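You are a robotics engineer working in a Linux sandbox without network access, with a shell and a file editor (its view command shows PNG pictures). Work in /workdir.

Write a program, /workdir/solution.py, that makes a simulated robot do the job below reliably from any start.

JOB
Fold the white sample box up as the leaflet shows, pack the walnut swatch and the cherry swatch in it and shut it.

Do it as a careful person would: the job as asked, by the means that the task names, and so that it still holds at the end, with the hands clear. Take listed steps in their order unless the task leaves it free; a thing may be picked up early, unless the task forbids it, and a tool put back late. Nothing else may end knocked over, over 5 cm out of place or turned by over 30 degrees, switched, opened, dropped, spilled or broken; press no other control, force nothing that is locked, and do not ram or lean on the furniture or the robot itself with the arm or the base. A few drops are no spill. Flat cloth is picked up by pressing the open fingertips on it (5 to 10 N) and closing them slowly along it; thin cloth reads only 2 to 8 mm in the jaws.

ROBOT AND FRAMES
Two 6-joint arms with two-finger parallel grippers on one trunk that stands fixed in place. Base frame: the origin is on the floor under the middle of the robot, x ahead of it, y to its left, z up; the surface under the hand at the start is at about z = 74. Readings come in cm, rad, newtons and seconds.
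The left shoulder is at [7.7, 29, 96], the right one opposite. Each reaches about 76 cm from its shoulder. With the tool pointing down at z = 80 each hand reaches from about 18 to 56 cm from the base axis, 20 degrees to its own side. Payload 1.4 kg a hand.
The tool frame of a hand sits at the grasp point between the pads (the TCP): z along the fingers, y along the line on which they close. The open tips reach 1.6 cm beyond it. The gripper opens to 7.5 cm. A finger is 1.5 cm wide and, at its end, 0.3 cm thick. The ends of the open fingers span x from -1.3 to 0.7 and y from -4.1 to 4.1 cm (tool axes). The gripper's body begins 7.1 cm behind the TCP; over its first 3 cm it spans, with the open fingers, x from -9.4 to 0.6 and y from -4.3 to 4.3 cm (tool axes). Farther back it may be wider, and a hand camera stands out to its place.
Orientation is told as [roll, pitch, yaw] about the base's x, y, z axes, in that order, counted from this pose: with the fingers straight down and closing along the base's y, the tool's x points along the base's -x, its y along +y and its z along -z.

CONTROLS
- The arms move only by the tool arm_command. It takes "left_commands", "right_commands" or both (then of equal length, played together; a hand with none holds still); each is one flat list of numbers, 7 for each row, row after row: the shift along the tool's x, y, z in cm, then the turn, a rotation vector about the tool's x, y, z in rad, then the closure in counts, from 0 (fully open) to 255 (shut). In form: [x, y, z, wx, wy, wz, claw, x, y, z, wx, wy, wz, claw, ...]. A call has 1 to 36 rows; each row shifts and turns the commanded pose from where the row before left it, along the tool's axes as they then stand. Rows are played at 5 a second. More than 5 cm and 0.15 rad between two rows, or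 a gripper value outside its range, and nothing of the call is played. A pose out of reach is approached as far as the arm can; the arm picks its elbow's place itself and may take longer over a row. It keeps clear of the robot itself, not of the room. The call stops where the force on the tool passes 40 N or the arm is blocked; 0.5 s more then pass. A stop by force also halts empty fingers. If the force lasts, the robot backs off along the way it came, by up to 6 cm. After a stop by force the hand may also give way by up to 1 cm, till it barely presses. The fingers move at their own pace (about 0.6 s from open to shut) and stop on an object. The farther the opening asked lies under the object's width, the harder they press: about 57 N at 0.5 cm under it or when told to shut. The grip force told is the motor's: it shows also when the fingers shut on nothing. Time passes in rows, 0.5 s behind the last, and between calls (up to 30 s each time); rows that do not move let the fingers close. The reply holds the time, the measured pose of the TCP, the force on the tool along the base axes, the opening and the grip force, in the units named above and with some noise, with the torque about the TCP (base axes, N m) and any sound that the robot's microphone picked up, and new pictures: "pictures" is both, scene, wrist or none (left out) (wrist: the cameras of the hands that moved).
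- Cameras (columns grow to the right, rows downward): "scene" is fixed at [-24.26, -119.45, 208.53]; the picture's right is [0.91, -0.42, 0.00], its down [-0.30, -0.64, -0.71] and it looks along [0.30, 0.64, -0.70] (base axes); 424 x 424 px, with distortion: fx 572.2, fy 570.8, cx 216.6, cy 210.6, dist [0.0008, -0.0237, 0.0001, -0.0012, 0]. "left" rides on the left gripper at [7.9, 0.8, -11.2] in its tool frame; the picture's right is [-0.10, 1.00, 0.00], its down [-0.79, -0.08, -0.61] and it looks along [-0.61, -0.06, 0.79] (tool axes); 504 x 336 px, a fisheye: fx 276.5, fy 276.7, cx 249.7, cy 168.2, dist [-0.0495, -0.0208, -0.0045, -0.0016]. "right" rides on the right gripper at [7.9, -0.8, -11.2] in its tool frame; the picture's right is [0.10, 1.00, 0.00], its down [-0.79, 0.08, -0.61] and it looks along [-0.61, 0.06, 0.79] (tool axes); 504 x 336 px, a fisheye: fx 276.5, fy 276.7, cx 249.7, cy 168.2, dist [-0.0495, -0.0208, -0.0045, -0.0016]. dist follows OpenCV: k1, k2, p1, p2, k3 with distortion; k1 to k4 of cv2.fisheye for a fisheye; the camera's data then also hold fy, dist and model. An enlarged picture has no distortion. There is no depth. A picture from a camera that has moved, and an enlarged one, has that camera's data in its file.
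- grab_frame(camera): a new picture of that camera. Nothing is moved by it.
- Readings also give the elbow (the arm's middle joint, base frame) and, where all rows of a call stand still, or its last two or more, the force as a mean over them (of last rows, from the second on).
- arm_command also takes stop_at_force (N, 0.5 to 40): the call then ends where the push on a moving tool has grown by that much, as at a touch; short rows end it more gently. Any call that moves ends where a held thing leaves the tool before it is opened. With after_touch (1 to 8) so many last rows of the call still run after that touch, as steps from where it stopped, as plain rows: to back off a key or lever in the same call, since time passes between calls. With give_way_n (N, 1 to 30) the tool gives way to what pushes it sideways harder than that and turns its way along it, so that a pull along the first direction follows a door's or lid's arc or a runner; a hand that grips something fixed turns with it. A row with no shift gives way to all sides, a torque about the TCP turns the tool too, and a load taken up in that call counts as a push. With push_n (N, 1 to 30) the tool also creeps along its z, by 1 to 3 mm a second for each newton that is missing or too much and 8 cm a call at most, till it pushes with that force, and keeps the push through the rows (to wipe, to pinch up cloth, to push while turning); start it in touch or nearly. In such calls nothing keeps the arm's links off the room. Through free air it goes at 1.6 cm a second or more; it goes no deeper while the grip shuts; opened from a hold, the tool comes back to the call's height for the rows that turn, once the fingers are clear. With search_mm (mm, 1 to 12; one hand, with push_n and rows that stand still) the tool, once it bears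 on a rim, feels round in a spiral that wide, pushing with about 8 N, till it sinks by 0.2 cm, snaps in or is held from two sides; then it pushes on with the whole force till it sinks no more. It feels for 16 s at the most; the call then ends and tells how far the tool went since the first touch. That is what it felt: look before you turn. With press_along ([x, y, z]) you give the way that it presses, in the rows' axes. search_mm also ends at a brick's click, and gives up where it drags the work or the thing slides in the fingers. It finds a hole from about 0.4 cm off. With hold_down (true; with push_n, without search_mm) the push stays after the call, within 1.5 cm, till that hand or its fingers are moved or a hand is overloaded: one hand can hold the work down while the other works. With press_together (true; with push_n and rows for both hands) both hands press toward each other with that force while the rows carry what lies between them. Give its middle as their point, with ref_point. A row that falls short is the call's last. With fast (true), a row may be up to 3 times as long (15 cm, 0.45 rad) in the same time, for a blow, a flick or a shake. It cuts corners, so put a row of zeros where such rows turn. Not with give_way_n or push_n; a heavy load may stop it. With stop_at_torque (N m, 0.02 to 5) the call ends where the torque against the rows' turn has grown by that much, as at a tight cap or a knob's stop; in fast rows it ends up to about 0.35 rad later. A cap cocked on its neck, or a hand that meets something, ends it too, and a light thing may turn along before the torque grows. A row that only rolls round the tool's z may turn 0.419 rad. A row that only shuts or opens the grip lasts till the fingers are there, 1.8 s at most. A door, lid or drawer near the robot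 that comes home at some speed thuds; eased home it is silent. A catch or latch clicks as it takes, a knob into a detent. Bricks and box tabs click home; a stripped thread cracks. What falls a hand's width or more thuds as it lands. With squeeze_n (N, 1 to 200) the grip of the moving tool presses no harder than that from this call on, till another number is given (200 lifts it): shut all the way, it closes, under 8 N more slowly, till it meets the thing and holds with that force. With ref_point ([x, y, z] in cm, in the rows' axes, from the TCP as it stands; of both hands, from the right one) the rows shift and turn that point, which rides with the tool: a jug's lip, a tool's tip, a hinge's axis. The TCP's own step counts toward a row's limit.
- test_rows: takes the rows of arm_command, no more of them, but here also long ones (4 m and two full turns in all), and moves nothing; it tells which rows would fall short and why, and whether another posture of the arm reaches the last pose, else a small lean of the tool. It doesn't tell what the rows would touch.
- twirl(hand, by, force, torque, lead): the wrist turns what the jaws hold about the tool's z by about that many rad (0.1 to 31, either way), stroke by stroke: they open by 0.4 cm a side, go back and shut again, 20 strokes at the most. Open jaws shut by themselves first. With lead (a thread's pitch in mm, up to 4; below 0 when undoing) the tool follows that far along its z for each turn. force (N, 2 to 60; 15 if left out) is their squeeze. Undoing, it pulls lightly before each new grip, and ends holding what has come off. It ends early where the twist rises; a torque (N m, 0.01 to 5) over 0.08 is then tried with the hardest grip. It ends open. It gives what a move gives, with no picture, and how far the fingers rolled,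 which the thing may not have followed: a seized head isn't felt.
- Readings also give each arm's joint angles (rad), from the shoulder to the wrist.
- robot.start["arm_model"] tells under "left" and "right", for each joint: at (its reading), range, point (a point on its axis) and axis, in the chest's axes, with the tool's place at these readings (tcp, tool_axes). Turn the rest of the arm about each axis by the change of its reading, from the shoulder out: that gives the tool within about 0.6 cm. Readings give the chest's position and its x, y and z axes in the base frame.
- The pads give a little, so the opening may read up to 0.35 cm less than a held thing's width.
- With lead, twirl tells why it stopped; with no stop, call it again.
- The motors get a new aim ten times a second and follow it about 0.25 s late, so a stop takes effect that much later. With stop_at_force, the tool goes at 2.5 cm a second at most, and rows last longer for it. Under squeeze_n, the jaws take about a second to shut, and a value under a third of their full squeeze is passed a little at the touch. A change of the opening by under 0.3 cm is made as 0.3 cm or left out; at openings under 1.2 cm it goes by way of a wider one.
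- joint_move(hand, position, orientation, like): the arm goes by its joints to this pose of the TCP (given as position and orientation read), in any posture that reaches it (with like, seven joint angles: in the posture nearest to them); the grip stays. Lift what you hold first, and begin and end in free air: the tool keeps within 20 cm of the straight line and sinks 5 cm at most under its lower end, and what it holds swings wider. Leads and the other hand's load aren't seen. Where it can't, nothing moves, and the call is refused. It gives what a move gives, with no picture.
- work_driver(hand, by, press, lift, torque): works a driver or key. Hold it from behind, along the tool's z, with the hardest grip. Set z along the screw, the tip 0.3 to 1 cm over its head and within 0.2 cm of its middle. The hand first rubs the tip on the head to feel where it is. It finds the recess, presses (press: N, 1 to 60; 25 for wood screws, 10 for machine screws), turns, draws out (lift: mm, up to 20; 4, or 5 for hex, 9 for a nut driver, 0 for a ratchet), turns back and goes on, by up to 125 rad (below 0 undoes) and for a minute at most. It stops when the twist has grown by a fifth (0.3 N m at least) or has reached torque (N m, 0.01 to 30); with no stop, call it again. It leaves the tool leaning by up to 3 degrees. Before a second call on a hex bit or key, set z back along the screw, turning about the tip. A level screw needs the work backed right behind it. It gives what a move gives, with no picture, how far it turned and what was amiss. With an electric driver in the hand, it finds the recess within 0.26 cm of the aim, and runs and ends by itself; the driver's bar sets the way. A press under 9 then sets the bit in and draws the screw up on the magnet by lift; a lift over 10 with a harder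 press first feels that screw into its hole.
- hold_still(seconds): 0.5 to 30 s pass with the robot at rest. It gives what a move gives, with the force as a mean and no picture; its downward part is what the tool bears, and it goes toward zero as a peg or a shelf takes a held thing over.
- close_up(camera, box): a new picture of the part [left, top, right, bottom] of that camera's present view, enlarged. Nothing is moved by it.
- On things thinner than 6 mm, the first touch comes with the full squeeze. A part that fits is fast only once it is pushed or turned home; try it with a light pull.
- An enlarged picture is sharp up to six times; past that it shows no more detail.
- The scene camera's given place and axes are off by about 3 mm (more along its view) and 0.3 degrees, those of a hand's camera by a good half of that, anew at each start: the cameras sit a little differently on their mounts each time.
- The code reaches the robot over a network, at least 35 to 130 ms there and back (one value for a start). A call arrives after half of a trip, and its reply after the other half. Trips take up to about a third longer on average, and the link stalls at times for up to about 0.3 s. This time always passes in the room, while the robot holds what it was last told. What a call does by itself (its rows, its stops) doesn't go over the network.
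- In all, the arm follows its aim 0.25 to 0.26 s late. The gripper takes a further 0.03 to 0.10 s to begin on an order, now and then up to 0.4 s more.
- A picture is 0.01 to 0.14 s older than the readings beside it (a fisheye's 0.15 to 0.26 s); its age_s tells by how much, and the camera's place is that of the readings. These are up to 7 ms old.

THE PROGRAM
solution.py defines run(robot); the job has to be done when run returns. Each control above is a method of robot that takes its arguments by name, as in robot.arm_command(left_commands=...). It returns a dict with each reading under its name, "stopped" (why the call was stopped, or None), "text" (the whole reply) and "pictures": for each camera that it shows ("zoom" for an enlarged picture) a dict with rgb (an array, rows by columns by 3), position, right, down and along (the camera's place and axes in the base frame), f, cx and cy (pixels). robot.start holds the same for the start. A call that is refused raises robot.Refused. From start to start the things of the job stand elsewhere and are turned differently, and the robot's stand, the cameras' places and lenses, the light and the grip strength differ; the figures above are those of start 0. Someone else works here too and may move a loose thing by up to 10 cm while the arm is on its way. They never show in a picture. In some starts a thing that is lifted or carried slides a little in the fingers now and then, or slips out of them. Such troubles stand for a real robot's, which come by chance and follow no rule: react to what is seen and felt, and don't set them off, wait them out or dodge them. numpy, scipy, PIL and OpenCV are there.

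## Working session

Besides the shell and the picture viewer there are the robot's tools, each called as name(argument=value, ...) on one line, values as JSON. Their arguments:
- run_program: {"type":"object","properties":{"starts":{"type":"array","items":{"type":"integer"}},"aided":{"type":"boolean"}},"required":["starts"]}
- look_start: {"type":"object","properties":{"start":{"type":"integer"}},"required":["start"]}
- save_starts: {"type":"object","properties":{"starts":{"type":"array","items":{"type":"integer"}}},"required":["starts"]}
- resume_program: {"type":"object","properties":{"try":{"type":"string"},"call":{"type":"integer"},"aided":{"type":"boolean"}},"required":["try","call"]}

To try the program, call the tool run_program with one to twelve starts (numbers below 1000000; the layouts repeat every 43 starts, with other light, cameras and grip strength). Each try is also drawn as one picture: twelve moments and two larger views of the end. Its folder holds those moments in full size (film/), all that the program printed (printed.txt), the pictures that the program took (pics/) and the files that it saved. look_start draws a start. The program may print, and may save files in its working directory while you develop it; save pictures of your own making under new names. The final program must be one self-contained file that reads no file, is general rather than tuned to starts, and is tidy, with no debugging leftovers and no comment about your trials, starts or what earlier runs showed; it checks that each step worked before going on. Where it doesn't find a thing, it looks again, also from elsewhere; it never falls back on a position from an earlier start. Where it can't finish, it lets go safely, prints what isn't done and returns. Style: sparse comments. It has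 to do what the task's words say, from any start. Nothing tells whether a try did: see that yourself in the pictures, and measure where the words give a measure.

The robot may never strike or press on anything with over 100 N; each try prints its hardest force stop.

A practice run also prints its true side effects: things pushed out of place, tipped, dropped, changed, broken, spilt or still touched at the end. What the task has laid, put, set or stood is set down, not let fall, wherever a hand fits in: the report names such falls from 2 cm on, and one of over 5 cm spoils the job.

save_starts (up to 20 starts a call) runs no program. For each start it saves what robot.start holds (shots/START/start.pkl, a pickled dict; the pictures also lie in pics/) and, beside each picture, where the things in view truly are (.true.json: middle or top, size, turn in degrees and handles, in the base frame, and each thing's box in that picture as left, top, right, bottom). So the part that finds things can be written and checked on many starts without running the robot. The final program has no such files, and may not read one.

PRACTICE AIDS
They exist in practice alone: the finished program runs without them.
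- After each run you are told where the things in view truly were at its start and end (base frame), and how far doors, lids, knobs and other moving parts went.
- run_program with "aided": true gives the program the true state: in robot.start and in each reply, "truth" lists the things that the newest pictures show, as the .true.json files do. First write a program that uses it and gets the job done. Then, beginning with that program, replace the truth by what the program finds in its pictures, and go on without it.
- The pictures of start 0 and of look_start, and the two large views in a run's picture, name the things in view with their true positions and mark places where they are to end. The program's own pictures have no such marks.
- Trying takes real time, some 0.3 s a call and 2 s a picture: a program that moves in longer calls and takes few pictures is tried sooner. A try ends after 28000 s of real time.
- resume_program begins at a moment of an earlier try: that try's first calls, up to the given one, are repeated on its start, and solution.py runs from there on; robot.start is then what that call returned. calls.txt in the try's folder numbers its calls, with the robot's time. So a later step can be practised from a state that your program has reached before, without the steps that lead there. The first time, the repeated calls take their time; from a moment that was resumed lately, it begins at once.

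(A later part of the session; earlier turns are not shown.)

```bash
cd /workdir && ls && wc -l src/*.py dev/*.py && cat mk.sh lg.sh
```

```text
dev
lg.sh
mk.sh
mont.py
old
pics
runs
shots
solution.py
src
start0
view
    64 src/00_head.py
   143 src/10_blank.py
   150 src/20_arm.py
   143 src/30_see.py
   168 src/40_cell.py
    89 src/50_plan.py
   100 src/60_strokes.py
   133 src/70_hands.py
    41 dev/base0.py
    33 dev/body.py
    89 dev/bot.py
   104 dev/box.py
    22 dev/cam.py
    72 dev/dbg.py
    38 dev/dry.py
    21 dev/e1.py
     4 dev/e10.py
    54 dev/e11.py
     6 dev/e12.py
    17 dev/e13.py
    21 dev/e14.py
     9 dev/e15.py
    11 dev/e16.py
     4 dev/e17.py
    21 dev/e2.py
    26 dev/e3.py
    15 dev/e4.py
    28 dev/e5.py
    21 dev/e6.py
    37 dev/e7.py
    36 dev/e8.py
    27 dev/e9.py
     6 dev/env.py
    91 dev/fit.py
    42 dev/kin.py
    10 dev/maps.py
    49 dev/ops.py
    11 dev/tasks.py
    10 dev/x0.py
    45 dev/x1.py
   155 dev/x2.py
  2166 total
cat src/[0-8]*.py dev/dbg.py "$@" > solution.py
cat $(ls -d runs/* | tail -1)/log.txt | sed "s/, 74.1//"
```

```bash
cd /workdir && cat src/00_head.py src/10_blank.py src/20_arm.py
```

```text
"""Folds the sample box from its flat blank, packs the two swatches and shuts the lid.

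Lengths are in cm, forces in N. The box frame has its origin under the middle of the base, u towards
the far side wall, v towards the lid and z up.
"""
from collections import namedtuple
from itertools import product

import cv2
import numpy as np
from scipy.spatial.transform import Rotation

rad, deg, norm = np.radians, np.degrees, np.linalg.norm
U, V, Z = np.eye(3)
HANDS = ('left', 'right')


class Trouble(Exception):
    pass


def skew(a):
    return np.array([[0, -a[2], a[1]], [a[2], 0, -a[0]], [-a[1], a[0], 0]])


def rv(w):
    angle = norm(w)
    K = skew(np.asarray(w) / max(angle, 1e-12))
    return np.eye(3) + np.sin(angle) * K + (1 - np.cos(angle)) * K @ K


def rvec(R):
    return Rotation.from_matrix(R).as_rotvec()


def turn(axis, degrees):
    return rv(rad(degrees) * np.asarray(axis, float))


def cross(a, b):
    return a[..., [1, 2, 0]] * b[..., [2, 0, 1]] - a[..., [2, 0, 1]] * b[..., [1, 2, 0]]


def dot(a, b):
    return np.sum(a * b, -1)


def unit(a):
    return a / (norm(a, axis=-1, keepdims=True) + 1e-12)


def heading(degrees):
    return np.array([np.cos(rad(degrees)), np.sin(rad(degrees)), 0])


def bearing(a):
    return deg(np.arctan2(a[1], a[0]))


def down(yaw=0, lean=0, towards=0):
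    """Tool pointing down with its body towards yaw, then leant so that the fingers point towards a heading."""
    return turn(heading(towards - 90), lean) @ turn(Z, yaw) @ np.diag([-1.0, 1.0, -1.0])


# The blank

CARD = 0.3


def mirrored(half):
    return half + [(-u, v) for u, v in half[::-1]]


def blank_panels():
    """name: parent, a point of the crease, the way the panel lies from it, its convex outlines."""
    tabs = [[(s * 3.9, -18.18), (s * 7.0, -18.18), (s * 7.2, -17.88), (s * 3.7, -17.88)] for s in (1, -1)]
    panels = {
        'base': (None, (0, 0), (1, 0), [mirrored([(9.65, -8.16), (9.65, 8.17)])]),
        'front': ('base', (0, -8.16), (0, -1), [mirrored([(9.8, -12.86), (9.8, -8.16)])]),
        'top': ('front', (0, -12.86), (0, -1), [mirrored([(9.45, -13.54), (9.45, -12.86)])]),
        'inner': ('top', (0, -13.54), (0, -1), [mirrored([(9.25, -17.88), (9.45, -13.54)])] + tabs),
        'back': ('base', (0, 8.17), (0, 1), [mirrored([(9.65, 8.17), (9.65, 12.87)])]),
        'lid': ('back', (0, 12.87), (0, 1), [mirrored([(9.2, 12.87), (9.2, 28.13)])]),
        'tuck': ('lid', (0, 28.13), (0, 1), [mirrored([(8.7, 28.13), (7.5, 32.0)])])}
    for s, at in ((1, 'far '), (-1, 'near ')):
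        for name, parent, crease, way, shape in (
                ('side', 'base', (9.65, 0), (s, 0), [(9.65, -7.82), (14.37, -7.82), (14.37, 7.82), (9.65, 7.82)]),
                ('front ear', at + 'side', (0, -7.82), (0, -1),
                 [(10.03, -7.82), (10.03, -13.64), (13.22, -13.64), (14.22, -11.6), (14.22, -7.82)]),
                ('back ear', at + 'side', (0, 7.82), (0, 1),
                 [(10.03, 7.82), (14.22, 7.82), (14.22, 11.3), (13.22, 13.3), (10.03, 13.3)]),
                ('wing', 'lid', (9.2, 0), (s, 0),
                 [(9.2, 13.45), (9.95, 13.65), (10.75, 14.15), (11.5, 15.0), (12.3, 16.15), (13.1, 17.8), (13.1, 26.0),
                  (9.2, 27.45)])):
            panels[at + name] = (parent, (s * crease[0], crease[1]), way, [[(s * u, v) for u, v in shape]])
    return panels


def borders(shape):
    """Start, direction, length and outward normal of each side of a convex outline."""
    start = np.array(shape, float)
    step = np.roll(start, -1, 0) - start
    out = unit(step)[:, ::-1] * [1, -1]
    return start, unit(step), norm(step, axis=1), out * np.sign(out[0] @ (start[0] - start.mean(0)))


BLANK = blank_panels()
NAMES = list(BLANK)
PIECES = [(i, *borders(shape)) for i, name in enumerate(NAMES) for shape in BLANK[name][3]]
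CREASE = np.array([[*BLANK[name][1], CARD / 2] for name in NAMES])
WAY = np.array([[*BLANK[name][2], 0.0] for name in NAMES])
HINGE = cross(WAY, Z)
PARENT = [None] + [NAMES.index(BLANK[name][0]) for name in NAMES[1:]]


def carried():
    """[i, j] tells whether panel j swings with the crease of panel i."""
    below = np.eye(len(NAMES), dtype=bool)
    for i in range(len(NAMES) - 1, 0, -1):
        below[PARENT[i]] |= below[i]
    return below


def outline(step=0.4):
    """Samples along all borders: panel, point, outward normal, and whether the border is a crease."""
    rows = []
    for i, *sides in PIECES:
        for start, way, length, out in zip(*sides):
            n = max(1, int(length / step))
            for p in start + ((np.arange(n) + 0.5) / n * length)[:, None] * way:
                joined = any(np.all(np.sum((p + 0.05 * out - a) * o, 1) < 0.02) for _, a, _, _, o in PIECES)
                rows.append([i, *p, CARD / 2, *out, 0, joined])
    rows = np.array(rows)
    return rows[:, 0].astype(int), rows[:, 1:4], rows[:, 4:7], rows[:, 7] > 0


CARRIED = carried()
EDGE_PANEL, EDGE_POINT, EDGE_OUT, EDGE_JOINED = outline()


class Shape:
    """The blank with its base at (B, c) and its creases at the given angles."""

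    def __init__(self, B, c, angles):
        self.R, self.t = np.empty((len(NAMES), 3, 3)), np.empty((len(NAMES), 3))
        self.R[0], self.t[0], self.angles = B, c, angles
        for i in range(1, len(NAMES)):
            j = PARENT[i]
            self.R[i] = self.R[j] @ rv(angles[i] * HINGE[i])
            self.t[i] = self.t[j] + (self.R[j] - self.R[i]) @ CREASE[i]

    def angle(self, name):
        return deg(self.angles[NAMES.index(name)])

    def folded(self, folds):
        angles = [rad(folds[name]) if name in folds else a for name, a in zip(NAMES, self.angles)]
        return Shape(self.R[0], self.t[0], angles)

    def at(self, name, u, v, z=CARD / 2):
        i = NAMES.index(name)
        return self.R[i] @ [u, v, z] + self.t[i]

    def axes(self, name):
        return self.R[NAMES.index(name)]

    def edge(self, idx, face):
        """Points on one face of the card, and the outward and face normals there."""
        R = self.R[EDGE_PANEL[idx]]
        local = EDGE_POINT[idx] + np.multiply.outer(face, Z) * CARD / 2
        return (np.einsum('nij,nj->ni', R, local) + self.t[EDGE_PANEL[idx]],
                np.einsum('nij,nj->ni', R, EDGE_OUT[idx]), R[:, :, 2])

    def hit(self, eye, points):
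        """Share of the way from the eye to each point at which the ray first meets the card."""
        first = np.full(len(points), np.inf)
        for i, start, _, _, out in PIECES:
            e, d = (eye - self.t[i]) @ self.R[i], (points - eye) @ self.R[i]
            for z in (0, CARD):
                s = (z - e[2]) / np.where(np.abs(d[:, 2]) < 1e-9, 1e-9, d[:, 2])
                inside = ((e[:2] + s[:, None] * d[:, :2]) @ out.T < np.sum(start * out, 1)).all(1)
                first = np.where(inside & (s > 0), np.minimum(first, s), first)
        return first

    def seen(self, eye):
        """Border samples in sight that have something darker beyond them, and the face turned to the eye."""
        idx = np.arange(len(EDGE_POINT))
        middle, out, up = self.edge(idx, 0 * idx)
        ray = unit(eye - middle)
        facing = np.sum(ray * up, 1)
        P = self.edge(idx, np.sign(facing))[0]
        near = 1 - 0.1 / norm(eye - P, axis=1)
        beyond = self.hit(eye, P + 0.25 * out)
        rim = (np.sum(ray * out, 1) > 0.25) & ~EDGE_JOINED & (beyond > near)
        keep = (self.hit(eye, P - 0.1 * out) > near) & (np.abs(facing) > 0.12) & (np.isinf(beyond) | rim)
        return idx[keep], np.sign(facing[keep])

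    def gap(self, balls, skip=()):
        """Least distance from any of the balls to the card."""
        best = np.inf
        for i, start, _, _, out in PIECES:
            if NAMES[i] not in skip:
                p = (balls[..., :3] - self.t[i]) @ self.R[i]
                beside = np.maximum((p[..., :2] @ out.T - dot(start, out)).max(-1), 0)
                best = np.minimum(best, (np.hypot(beside, p[..., 2] - CARD / 2) - CARD / 2 - balls[..., 3]).min(-1))
        return best


# The arms

SERVO = np.array([80, 80, 80, 10, 10, 10]) * 100.0  # N cm per rad
FLEX = rad([0.12, 0.05, 0.05, 0.3, 0.35, 0.5]) / 100  # rad per N cm
OPEN = 7.5
TIP = np.array([0.15, 0, 1.6])
WRIST = np.array([-4.4, 0, -16.62])


def hand_balls():
    """Balls (x, y, z, r) that cover the shut hand in its tool frame, and the finger that each moves with."""
    balls = []
    for s in (-1, 1):
        for t in np.linspace(0, 1, 6):
            balls.append((0.4 + 0.3 * t, s * (0.1 + 1.5 * t), 1.3 - 6.4 * t, 0.35 + 0.7 * t, s))
            balls.append((-0.2 - 6.7 * t, s * (0.1 + 1.8 * t), 1.3 - 5.9 * t, 0.35 + 0.8 * t, s))
    balls += [(x, y, -6.9, 1.1, 0) for x in (-9.2, -4.4, 0.4) for y in (-5.7, -1.9, 1.9, 5.7)]
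    balls += [(-4.4, 0, z, 3.0, 0) for z in (-11, -14, -16.5)]
    balls += [(3.5, 0, -12.2, 1.2, 0), (6.3, 0, -12.2, 1.2, 0), (9.3, 0, -11.9, 2.3, 0)]
    return np.array(balls)


HAND = hand_balls()
FINGERS = HAND[:, 4] != 0
ZERO = np.zeros(3)


class Step(namedtuple('Step', 'at R point width force torque', defaults=(TIP, OPEN, ZERO, ZERO))):
    """A point of the tool at a place, with the load that the hand exerts there; may hold arrays of them."""

    @property
    def tcp(self):
        return self.at - dot(self.R, self.point[..., None, :])

    def raised(self, height):
        return Step(self.at + height * Z, self.R, self.point, self.width)

    def moved(self, R, t):
        return Step(self.at @ R.T + t, R @ self.R, self.point, self.width, self.force @ R.T, self.torque @ R.T)


def with_radii(middles, radii):
    return np.concatenate([middles, np.broadcast_to(np.reshape(radii, (-1, 1)), middles.shape[:-1] + (1,))], -1)


def hand_at(p, R, width):
    local = HAND[:, :3] + np.multiply.outer(np.divide(width, 2), np.outer(HAND[:, 4], V))
    return with_radii(local @ np.swapaxes(R, -1, -2) + p[..., None, :], HAND[:, 3])


def read_pose(reply, hand):
    R = Rotation.from_euler('xyz', reply[hand + '_orientation']).as_matrix() @ down()
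    return np.array(reply[hand + '_position'], float), R


class Arm:
    """Kinematics and state of one arm. Joint angles are true ones: the reading plus self.offset."""

    def __init__(self, start, hand):
        model = start['arm_model'][hand]
        chest, origin = np.array(start['chest axes'], float).T, np.array(start['chest position'], float)
        self.hand = hand
        self.side = 1 if hand == 'left' else -1
        self.joints = [i for i, a in enumerate(model['axis']) if norm(a) > 0.5]
        self.home, self.range = np.array(model['at'])[self.joints], np.array(model['range'])[self.joints]
        self.point = np.array(model['point'])[self.joints] @ chest.T + origin
        self.axis = unit(np.array(model['axis'])[self.joints] @ chest.T)
        self.K = np.array([skew(a) for a in self.axis])
        self.tcp = chest @ model['tcp'] + origin
        self.tool = Rotation.from_matrix(chest @ np.array(model['tool_axes']).T).as_matrix()
        p, R, points, _ = self.fk(np.array([0, 0, 0, 0, np.pi / 2, 0]))
        self.links = np.diff(np.vstack([points[:4], p + R @ WRIST]) @ [1j, 0, 1])
        self.range[2, 0] = 0.3 - np.angle(self.links[2] / self.links[1])
        self.offset, self.claw, self.holding = np.zeros(6), 0, None
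        self.read(start)
        self.aim, self.aim_pose = self.reading, read_pose(start, hand)

    def read(self, reply):
        self.reading = np.array(reply[self.hand + '_joint angles'])[self.joints]
        self.width = reply[self.hand + '_gripper_width']
        self.force = np.array(reply[self.hand + '_wrist_force'])

    @property
    def q(self):
        return self.reading + self.offset - (self.aim - self.reading) * SERVO * FLEX

    def fk(self, q):
        """TCP, tool axes, and a point and the direction of each joint's axis."""
        d = (q - self.home)[..., None, None]
        steps = np.eye(3) + np.sin(d) * self.K + (1 - np.cos(d)) * (self.K @ self.K)
        R, t = np.eye(3), np.zeros(3)
        points, axes = np.empty(q.shape + (3,)), np.empty(q.shape + (3,))
        for i in range(6):
            points[..., i, :], axes[..., i, :] = R @ self.point[i] + t, R @ self.axis[i]
            R = R @ steps[..., i, :, :]
            t = points[..., i, :] - R @ self.point[i]
        return R @ self.tcp + t, R @ self.tool, points, axes

    def where(self, point=TIP):
        p, R = self.fk(self.q)[:2]
        return p + R @ point

    def ik(self, p, R):
        """Joint angles for a pose, elbow up; a pose out of reach gives a straight elbow."""
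        shoulder, upper, lower, last = self.links
        wrist = p + R @ WRIST - self.point[0]
        radial = unit(wrist * [1, 1, 0])
        lateral = cross(Z, radial)
        axis = unit(cross(R[..., 2], lateral))
        pitch = (np.arctan2(dot(axis, radial), axis[..., 2]) + np.pi / 2) % (2 * np.pi)
        span = wrist[..., 2] + 1j * dot(wrist, radial) - shoulder - last * np.exp(1j * pitch)
        cosine = (abs(span) ** 2 - abs(upper) ** 2 - abs(lower) ** 2) / (2 * abs(upper * lower))
        elbow = np.arccos(np.clip(cosine, -1, 1)) - np.angle(lower / upper)
        lift = np.angle(span / (upper + lower * np.exp(1j * elbow)))
        return np.stack([-self.side * np.arctan2(wrist[..., 1], wrist[..., 0]), lift, elbow, pitch - lift - elbow,
                         np.arccos(np.clip(-self.side * dot(R[..., 2], lateral), -1, 1)),
                         self.side * np.arctan2(-dot(R[..., 1], axis), -dot(R[..., 0], axis))], -1)

    def margin(self, q):
        """Distance in rad to the nearest joint limit."""
        return np.minimum(q - self.offset - self.range[:, 0], self.range[:, 1] - q + self.offset).min(-1)

    def solve(self, step):
        """Joint angles for a step, and those to aim at, so that the soft joints exert its load there."""
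        q = self.ik(step.tcp, step.R)
        _, _, points, axes = self.fk(q)
        moment = cross(step.at[..., None, :] - points, step.force[..., None, :]) + step.torque[..., None, :]
        return q, q + dot(axes, moment) * (1 / SERVO + FLEX)

    def balls(self, q, width=None):
        p, R, points, axes = self.fk(q)
        elbow, wrist, fifth = (points[..., i, :] for i in (2, 3, 4))
        knee = elbow - 5.8 * cross(axes[..., 2, :], unit(wrist - elbow))
        motor = fifth + 3.1 * self.side * axes[..., 4, :]
        links = np.stack([*np.linspace(wrist, motor, 3), *np.linspace(knee, wrist, 7), elbow], -2)
        return np.concatenate([hand_at(p, R, self.width if width is None else width),
                               with_radii(links, [3.8] * 3 + [4.3] * 7 + [4.5])], -2)


def ball_gap(A, B):
    """Least gap between the balls A (..., n, 4) and the balls B (m, 4)."""
    squares = dot(A[..., :3], A[..., :3])[..., None] + dot(B[:, :3], B[:, :3]) - 2 * A[..., :3] @ B[:, :3].T
    return ((np.sqrt(np.abs(squares)) - B[:, 3]).min(-1) - A[..., 3]).min(-1)


def block_gap(balls, middle, half, R=np.eye(3)):
    outside = np.abs((balls[..., :3] - middle) @ R) - half
    return (norm(np.maximum(outside, 0), axis=-1) + np.minimum(outside.max(-1), 0) - balls[..., 3]).min(-1)
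```

```bash
cd /workdir && cat src/30_see.py src/40_cell.py
```

```text
# Pictures

class View:
    """An undistorted picture with its camera."""

    def __init__(self, picture):
        self.rgb, self.f = picture['rgb'], picture['f']
        self.centre = np.array([picture['cx'], picture['cy']])
        self.eye = np.array(picture['position'], float)
        self.M = np.array([picture['right'], picture['down'], picture['along']], float).T
        soft = cv2.GaussianBlur(self.rgb, (0, 0), 1.5).astype(np.float32)
        top, low = soft.max(2), soft.min(2)
        dark = ((top < 0.45 * np.percentile(top, 90)) & (top - low < 0.25 * top + 6)).astype(np.uint8)
        square = np.ones((7, 7), np.uint8)
        self.hidden = cv2.dilate(cv2.morphologyEx(dark, cv2.MORPH_OPEN, square), square) > 0
        tone = cv2.GaussianBlur(np.log(self.rgb[..., 2].astype(np.float32) + 25), (0, 0), 0.8)
        self.tone = np.where(self.hidden, np.nan, tone).astype(np.float32)

    def project(self, points):
        local = (points - self.eye) @ self.M
        return self.f * local[..., :2] / np.maximum(local[..., 2:], 1e-3) + self.centre, local[..., 2]

    def slope(self, points, normals):
        """How far each point's image moves along its normal, per cm that the point moves."""
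        local = (points - self.eye) @ self.M
        depth = np.maximum(local[:, 2:], 1e-3)
        return np.column_stack([normals, -np.sum(normals * local[:, :2] / depth, 1)]) @ self.M.T * self.f / depth

    def across(self, shape, idx, face):
        """Border samples that lie in the picture: index, face, point, pixel and outward normal in the picture."""
        P, out, up = shape.edge(idx, face)
        uv, depth = self.project(P)
        normal = unit(self.project(P + 0.05 * cross(up, out))[0] - uv)[:, ::-1] * [1, -1]
        normal *= np.sign(np.sum(normal * (self.project(P + 0.05 * out)[0] - uv), 1))[:, None]
        ok = (depth > 4) & (uv > 3).all(1) & (uv < np.array(self.rgb.shape[1::-1]) - 3).all(1)
        return idx[ok], face[ok], P[ok], uv[ok], normal[ok]

    def edges(self, uv, normal, reach):
        """Offset and strength of the likeliest fall from light to dark along each normal."""
        steps = np.arange(-np.ceil(reach.max()) - 1.5, np.ceil(reach.max()) + 1.6, 0.5)
        line = sample(self.tone, uv[:, None] + steps[None, :, None] * normal[:, None])
        fall = np.nan_to_num(line[:, :-4] - line[:, 4:])
        before, here, after, steps = fall[:, :-2], fall[:, 1:-1], fall[:, 2:], steps[3:-3]
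        peak = (here >= before) & (here > after) & (before > 0) & (after > 0) & (np.abs(steps) <= reach[:, None])
        score = np.where(peak, np.minimum(here, 0.25) * np.exp(-0.5 * (steps / reach[:, None]) ** 2), 0)
        best = np.arange(len(uv)), score.argmax(1)
        bend = np.minimum(before[best] - 2 * here[best] + after[best], -1e-6)
        return steps[best[1]] + 0.25 * (before[best] - after[best]) / bend, score[best] / 0.25


def sample(image, uv):
    return cv2.remap(image, np.asarray(uv, np.float32), None, cv2.INTER_LINEAR, borderValue=np.nan)


class Tracker:
    """Kalman filter over the box's place, its creases, and each arm's joint offsets and camera mount."""
    SHIFT, TURN, FOLD = slice(0, 3), slice(3, 6), slice(6, 6 + len(NAMES))

    def __init__(self, arms, table):
        self.arms, self.first = arms, {h: self.FOLD.stop + 18 * i for i, h in enumerate(HANDS)}
        self.x = np.zeros(self.FOLD.stop + 36)
        self.x[2] = table
        arm = np.r_[rad([1, 1, 1, 1.5, 1.5, 2]), np.zeros(6), [0.15] * 3, rad([0.2] * 3)]
        self.C = np.diag(np.r_[2, 2, 0.2, 0, 0, 0.1, np.zeros(len(NAMES)), arm, arm] ** 2)

    def doubt(self, index, sigma, value=None):
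        """Forget what is known of these states."""
        self.C[index, :], self.C[:, index] = 0, 0
        where = np.arange(len(self.x))[index]
        self.C[where, where] = np.square(sigma)
        if value is not None:
            self.x[index] = value

    def may_have_moved(self, shift, degrees):
        self.C[[0, 1, 5], [0, 1, 5]] += np.square([shift, shift, rad(degrees)])

    def expect(self, name, degrees, sigma=0.0):
        self.doubt(self.FOLD.start + NAMES.index(name), rad(sigma), rad(degrees))

    def angle(self, name):
        return deg(self.x[self.FOLD][NAMES.index(name)])

    def spread(self, name):
        return deg(np.sqrt(np.diag(self.C)[self.FOLD][NAMES.index(name)]))

    def shape(self, x=None):
        x = self.x.copy() if x is None else x
        return Shape(rv(x[3:6] * [1, 1, 0]) @ rv(x[5] * Z), x[:3], x[self.FOLD])

    def place(self, view, arm, x):
        """Put the view's camera where the state says it is; returns the twists that would move it."""
        own = x[self.first[arm.hand]:][:18]
        p, R, points, axes = arm.fk(arm.q - arm.offset + own[:6] + own[6:12])
        view.eye, view.M = p + R @ (view.mount[0] + own[12:15]), R @ rv(own[15:]) @ view.mount[1]
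        joints = np.column_stack([axes, cross(points, axes)])
        return np.vstack([joints, joints, np.column_stack([np.zeros((3, 3)), R.T]),
                          np.column_stack([R.T, cross(view.eye, R.T)])])

    def jacobian(self, view, arm, x, shape, idx, P, normal):
        twists = np.zeros((len(x), 6))
        twists[self.first[arm.hand]:][:18] = -self.place(view, arm, x)
        twists[self.SHIFT, 3:] = np.eye(3)
        twists[self.TURN] = np.column_stack([np.eye(3), cross(x[:3], np.eye(3))])
        hinges = np.einsum('nij,nj->ni', shape.R, HINGE)
        twists[self.FOLD] = np.column_stack([hinges, cross(np.einsum('nij,nj->ni', shape.R, CREASE) + shape.t, hinges)])
        slope = view.slope(P, normal)
        J = np.column_stack([cross(P, slope), slope]) @ twists.T
        J[:, self.FOLD] *= CARRIED[:, EDGE_PANEL[idx]].T
        return J, norm(slope, axis=1)

    def fit(self, view, arm):
        """Match the blank's borders to a hand's picture; returns the share of them that was found."""
        self.doubt(slice(self.first[arm.hand] + 6, self.first[arm.hand] + 12), rad(0.25), 0)
        x, C = self.x.copy(), self.C
        for share in (1, 0.7, 0.45, 0.25, 0.12, 0.05, 0, 0):
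            shape = self.shape(x)
            self.place(view, arm, x)
            idx, face, P, uv, normal = view.across(shape, *shape.seen(view.eye))
            if len(idx) < 10:
                return 0.0
            J, scale = self.jacobian(view, arm, x, shape, idx, P, normal)
            noise = np.hypot(0.4, 0.05 * scale)
            wide = np.sqrt(np.sum(J @ (share ** 2 * self.C + C * (share < 0.3)) * J, 1))
            reach = np.minimum(2.5 * wide + 4 * noise, 45)
            offset, strength = view.edges(uv, normal, reach)
            rest, sigma = offset, np.maximum(reach / 4, noise)
            for _ in range(4):
                weight = (strength > 0.25) / (8 * sigma ** 2 + 8 * rest ** 2)
                A = J.T @ (weight[:, None] * J)
                C = self.C @ np.linalg.inv(np.eye(len(x)) + A @ self.C)
                step = self.x - x + C @ (J.T @ (weight * offset) + A @ (x - self.x))
                rest = offset - J @ step
            x = x + step
        self.x, self.C = x, (C + C.T) / 2
        self.place(view, arm, x)
        for hand, a in self.arms.items():
            own = x[self.first[hand]:]
            a.offset = own[:6] + own[6:12]
        shown = np.isfinite(sample(view.tone, uv[None])[0])
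        view.matched = idx[shown], ((strength > 0.25) & (np.abs(rest) < 2.5 * noise))[shown]
        return view.matched[1].mean() if shown.any() else 0.0


# Moving and looking

PLATFORM = np.array([3.65, 0, 82.15]), np.array([13.65, 45, 4.35])
WIDE = [20, 0, 484, 335]


class Cell:
    """The robot with what it knows of the table."""

    def __init__(self, robot):
        self.robot, self.reply = robot, robot.start
        self.arms = {hand: Arm(robot.start, hand) for hand in HANDS}
        self.box = Tracker(self.arms, 74.0)
        self.things = {}
        self.heard = ''
        self.random = np.random.default_rng(0)

    @property
    def table(self):
        return self.box.x[2]

    def other(self, arm):
        return self.arms['right' if arm.hand == 'left' else 'left']

    def take(self, reply):
        self.reply = reply
        self.heard += reply['text']
        for arm in self.arms.values():
            arm.read(reply)

    def rows(self, arm, path, pace):
        """Rows, with the aim after each, for a path of (joint angles, opening or None)."""
        rows, aim, (p, R), claw = [], arm.aim, arm.aim_pose, arm.claw
        for goal, width in path:
            goal, start, first = goal - arm.offset, aim, claw
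            last = claw if width is None else 255 * np.clip(1 - width / OPEN, 0, 1)
            ends = [arm.fk(start + f * (goal - start))[:2] for f in np.linspace(0, 1, 5)]
            length = max(max(norm(b[0] - a[0]) / pace, norm(rvec(a[1].T @ b[1])) / min(0.13, pace / 20))
                         for a, b in zip(ends, ends[1:]))
            n = max(1, int(np.ceil(4 * length)))
            for f in np.arange(1, n + 1) / n:
                aim, claw = start + f * (goal - start), first + f * (last - first)
                to, To = arm.fk(aim)[:2]
                rows.append(([*R.T @ (to - p), *rvec(R.T @ To), round(claw)], aim, (to, To)))
                p, R = to, To
        return rows

    def play(self, paths, pace=4.0, wait=0, **options):
        """Move the arms along their paths together; False if the robot stopped on the way."""
        rows = {arm: self.rows(arm, path, pace) for arm, path in paths.items()}
        n = max(map(len, rows.values())) + wait
        for r in rows.values():
            r += [([0] * 6 + r[-1][0][6:], *r[-1][1:])] * (n - len(r))
        for i in range(0, n, 36):
            commands = {a.hand + '_commands': [float(x) for row in r[i:i + 36] for x in row[0]] for a, r in rows.items()}
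            self.take(self.robot.arm_command(**commands, **options))
            short = 'out of reach' in self.reply['text']
            for arm, r in rows.items():
                row, arm.aim, arm.aim_pose = r[i:i + 36][-1]
                arm.claw = row[6]
                if self.reply['stopped'] or short:
                    arm.aim, arm.aim_pose = arm.reading, read_pose(self.reply, arm.hand)
            if self.reply['stopped'] or short:
                return False
        return True

    def resume(self, arm):
        """After a stop the commanded pose is not known exactly; a joint move sets it anew."""
        p, R = arm.aim_pose
        angles = Rotation.from_matrix(R @ down()).as_euler('xyz')
        self.take(self.robot.joint_move(hand=arm.hand, position=p.tolist(), orientation=angles.tolist(),
                                        like=list(self.reply[arm.hand + '_joint angles'])))

    def grip(self, arm, width, wait=2, **options):
        return self.play({arm: [(arm.aim + arm.offset, width)]}, wait=wait, **options)

    def room(self, arm, q, width=None, other=None):
        """Clearance of an arm from the robot itself and from the things that stay where they are."""
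        balls = arm.balls(q, width)
        gaps = [block_gap(balls, *block) for block in (PLATFORM, *self.things.values())]
        return np.min(gaps + ([] if other is None else [ball_gap(balls, other)]), 0) - 0.5

    def other_balls(self, arm):
        other = self.other(arm)
        return np.vstack([other.balls(other.q), other.balls(other.aim + other.offset)])

    def route(self, arm, goal, width):
        """A path in joint space that keeps clear of everything, or None."""
        shape, other, start = self.box.shape(), self.other_balls(arm), arm.aim + arm.offset

        def gap(q):
            balls = np.vstack([arm.balls(q, w) for w in {round(arm.width), round(width)}])
            return min(self.room(arm, q, max(width, arm.width), other) + 1, shape.gap(balls),
                       (balls[:, 2] - balls[:, 3]).min() - self.table)

        ends = [(q, gap(q) - 0.2, min(arm.margin(q) - 0.001, 0.05)) for q in (start, goal)]

        def slack(q):
            if arm.margin(q) < min(m for _, _, m in ends):
                return -1
            return gap(q) - min(2.0, *(g + 4 * norm(q - end) for end, g, _ in ends))

        def free(a, b):
            length, gone = norm((b - a) * [55, 55, 45, 28, 24, 12]) + 1e-6, 0
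            while gone < length:
                s = slack(a + (b - a) * gone / length)
                if s < 0:
                    return False
                gone += max(0.7, s + 0.7)
            return slack(b) >= 0

        def raised(q, height):
            p, R = arm.fk(q)[:2]
            return arm.ik(p + height * Z, R)

        if free(start, goal):
            return [goal]
        trees = [[(start, None)], [(goal, None)]]
        seeds = [(k, raised(q, h)) for h in (4, 8, 14) for k, q in enumerate((start, goal))]
        for i in range(500):
            k, q = seeds[i] if i < len(seeds) else (i % 2, None)
            if q is None:
                q = start + self.random.random() * (goal - start) + self.random.normal(0, 0.15 + i / 600, 6)
            near = min(trees[k], key=lambda n: norm(n[0] - q))
            if not free(near[0], q):
                continue
            trees[k].append((q, near))
            across = min(trees[1 - k], key=lambda n: norm(n[0] - q))
            if free(q, across[0]):
                halves = [[], []]
                for half, node in ((halves[k], trees[k][-1]), (halves[1 - k], across)):
                    while node:
                        half.append(node[0])
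                        node = node[1]
                path, short = halves[0][::-1] + halves[1], []
                while len(path) > 1:
                    j = next(j for j in range(len(path) - 1, 0, -1) if j == 1 or free(path[0], path[j]))
                    path = path[j:]
                    short.append(path[0])
                return short
        return None

    def travel(self, arm, goal, width=None, wait=1):
        path = self.route(arm, goal, arm.width if width is None else width)
        if path is None:
            raise Trouble(f'no free way for the {arm.hand} arm')
        if not self.play({arm: [(q, width) for q in path]}, wait=wait):
            raise Trouble(f'the {arm.hand} arm was stopped on its way')

    def settle(self, arm, q, within=0.2):
        """Work off what joint friction leaves of a move in free air."""
        goal = arm.fk(q)
        for _ in range(4):
            if norm(arm.where() - goal[0] - goal[1] @ TIP) < within:
                return
            self.play({arm: [(arm.aim + arm.offset + q - arm.q, None)]}, wait=1)

    def snap(self, arm, box=WIDE):
        view = View(self.robot.close_up(camera=arm.hand, box=box)['pictures']['zoom'])
        p, R = read_pose(self.reply, arm.hand)
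        view.mount = R.T @ (view.eye - p), R.T @ view.M
        self.box.place(view, arm, self.box.x)
        return view

    def look(self, arm, box=WIDE):
        return self.box.fit(self.snap(arm, box), arm)
```

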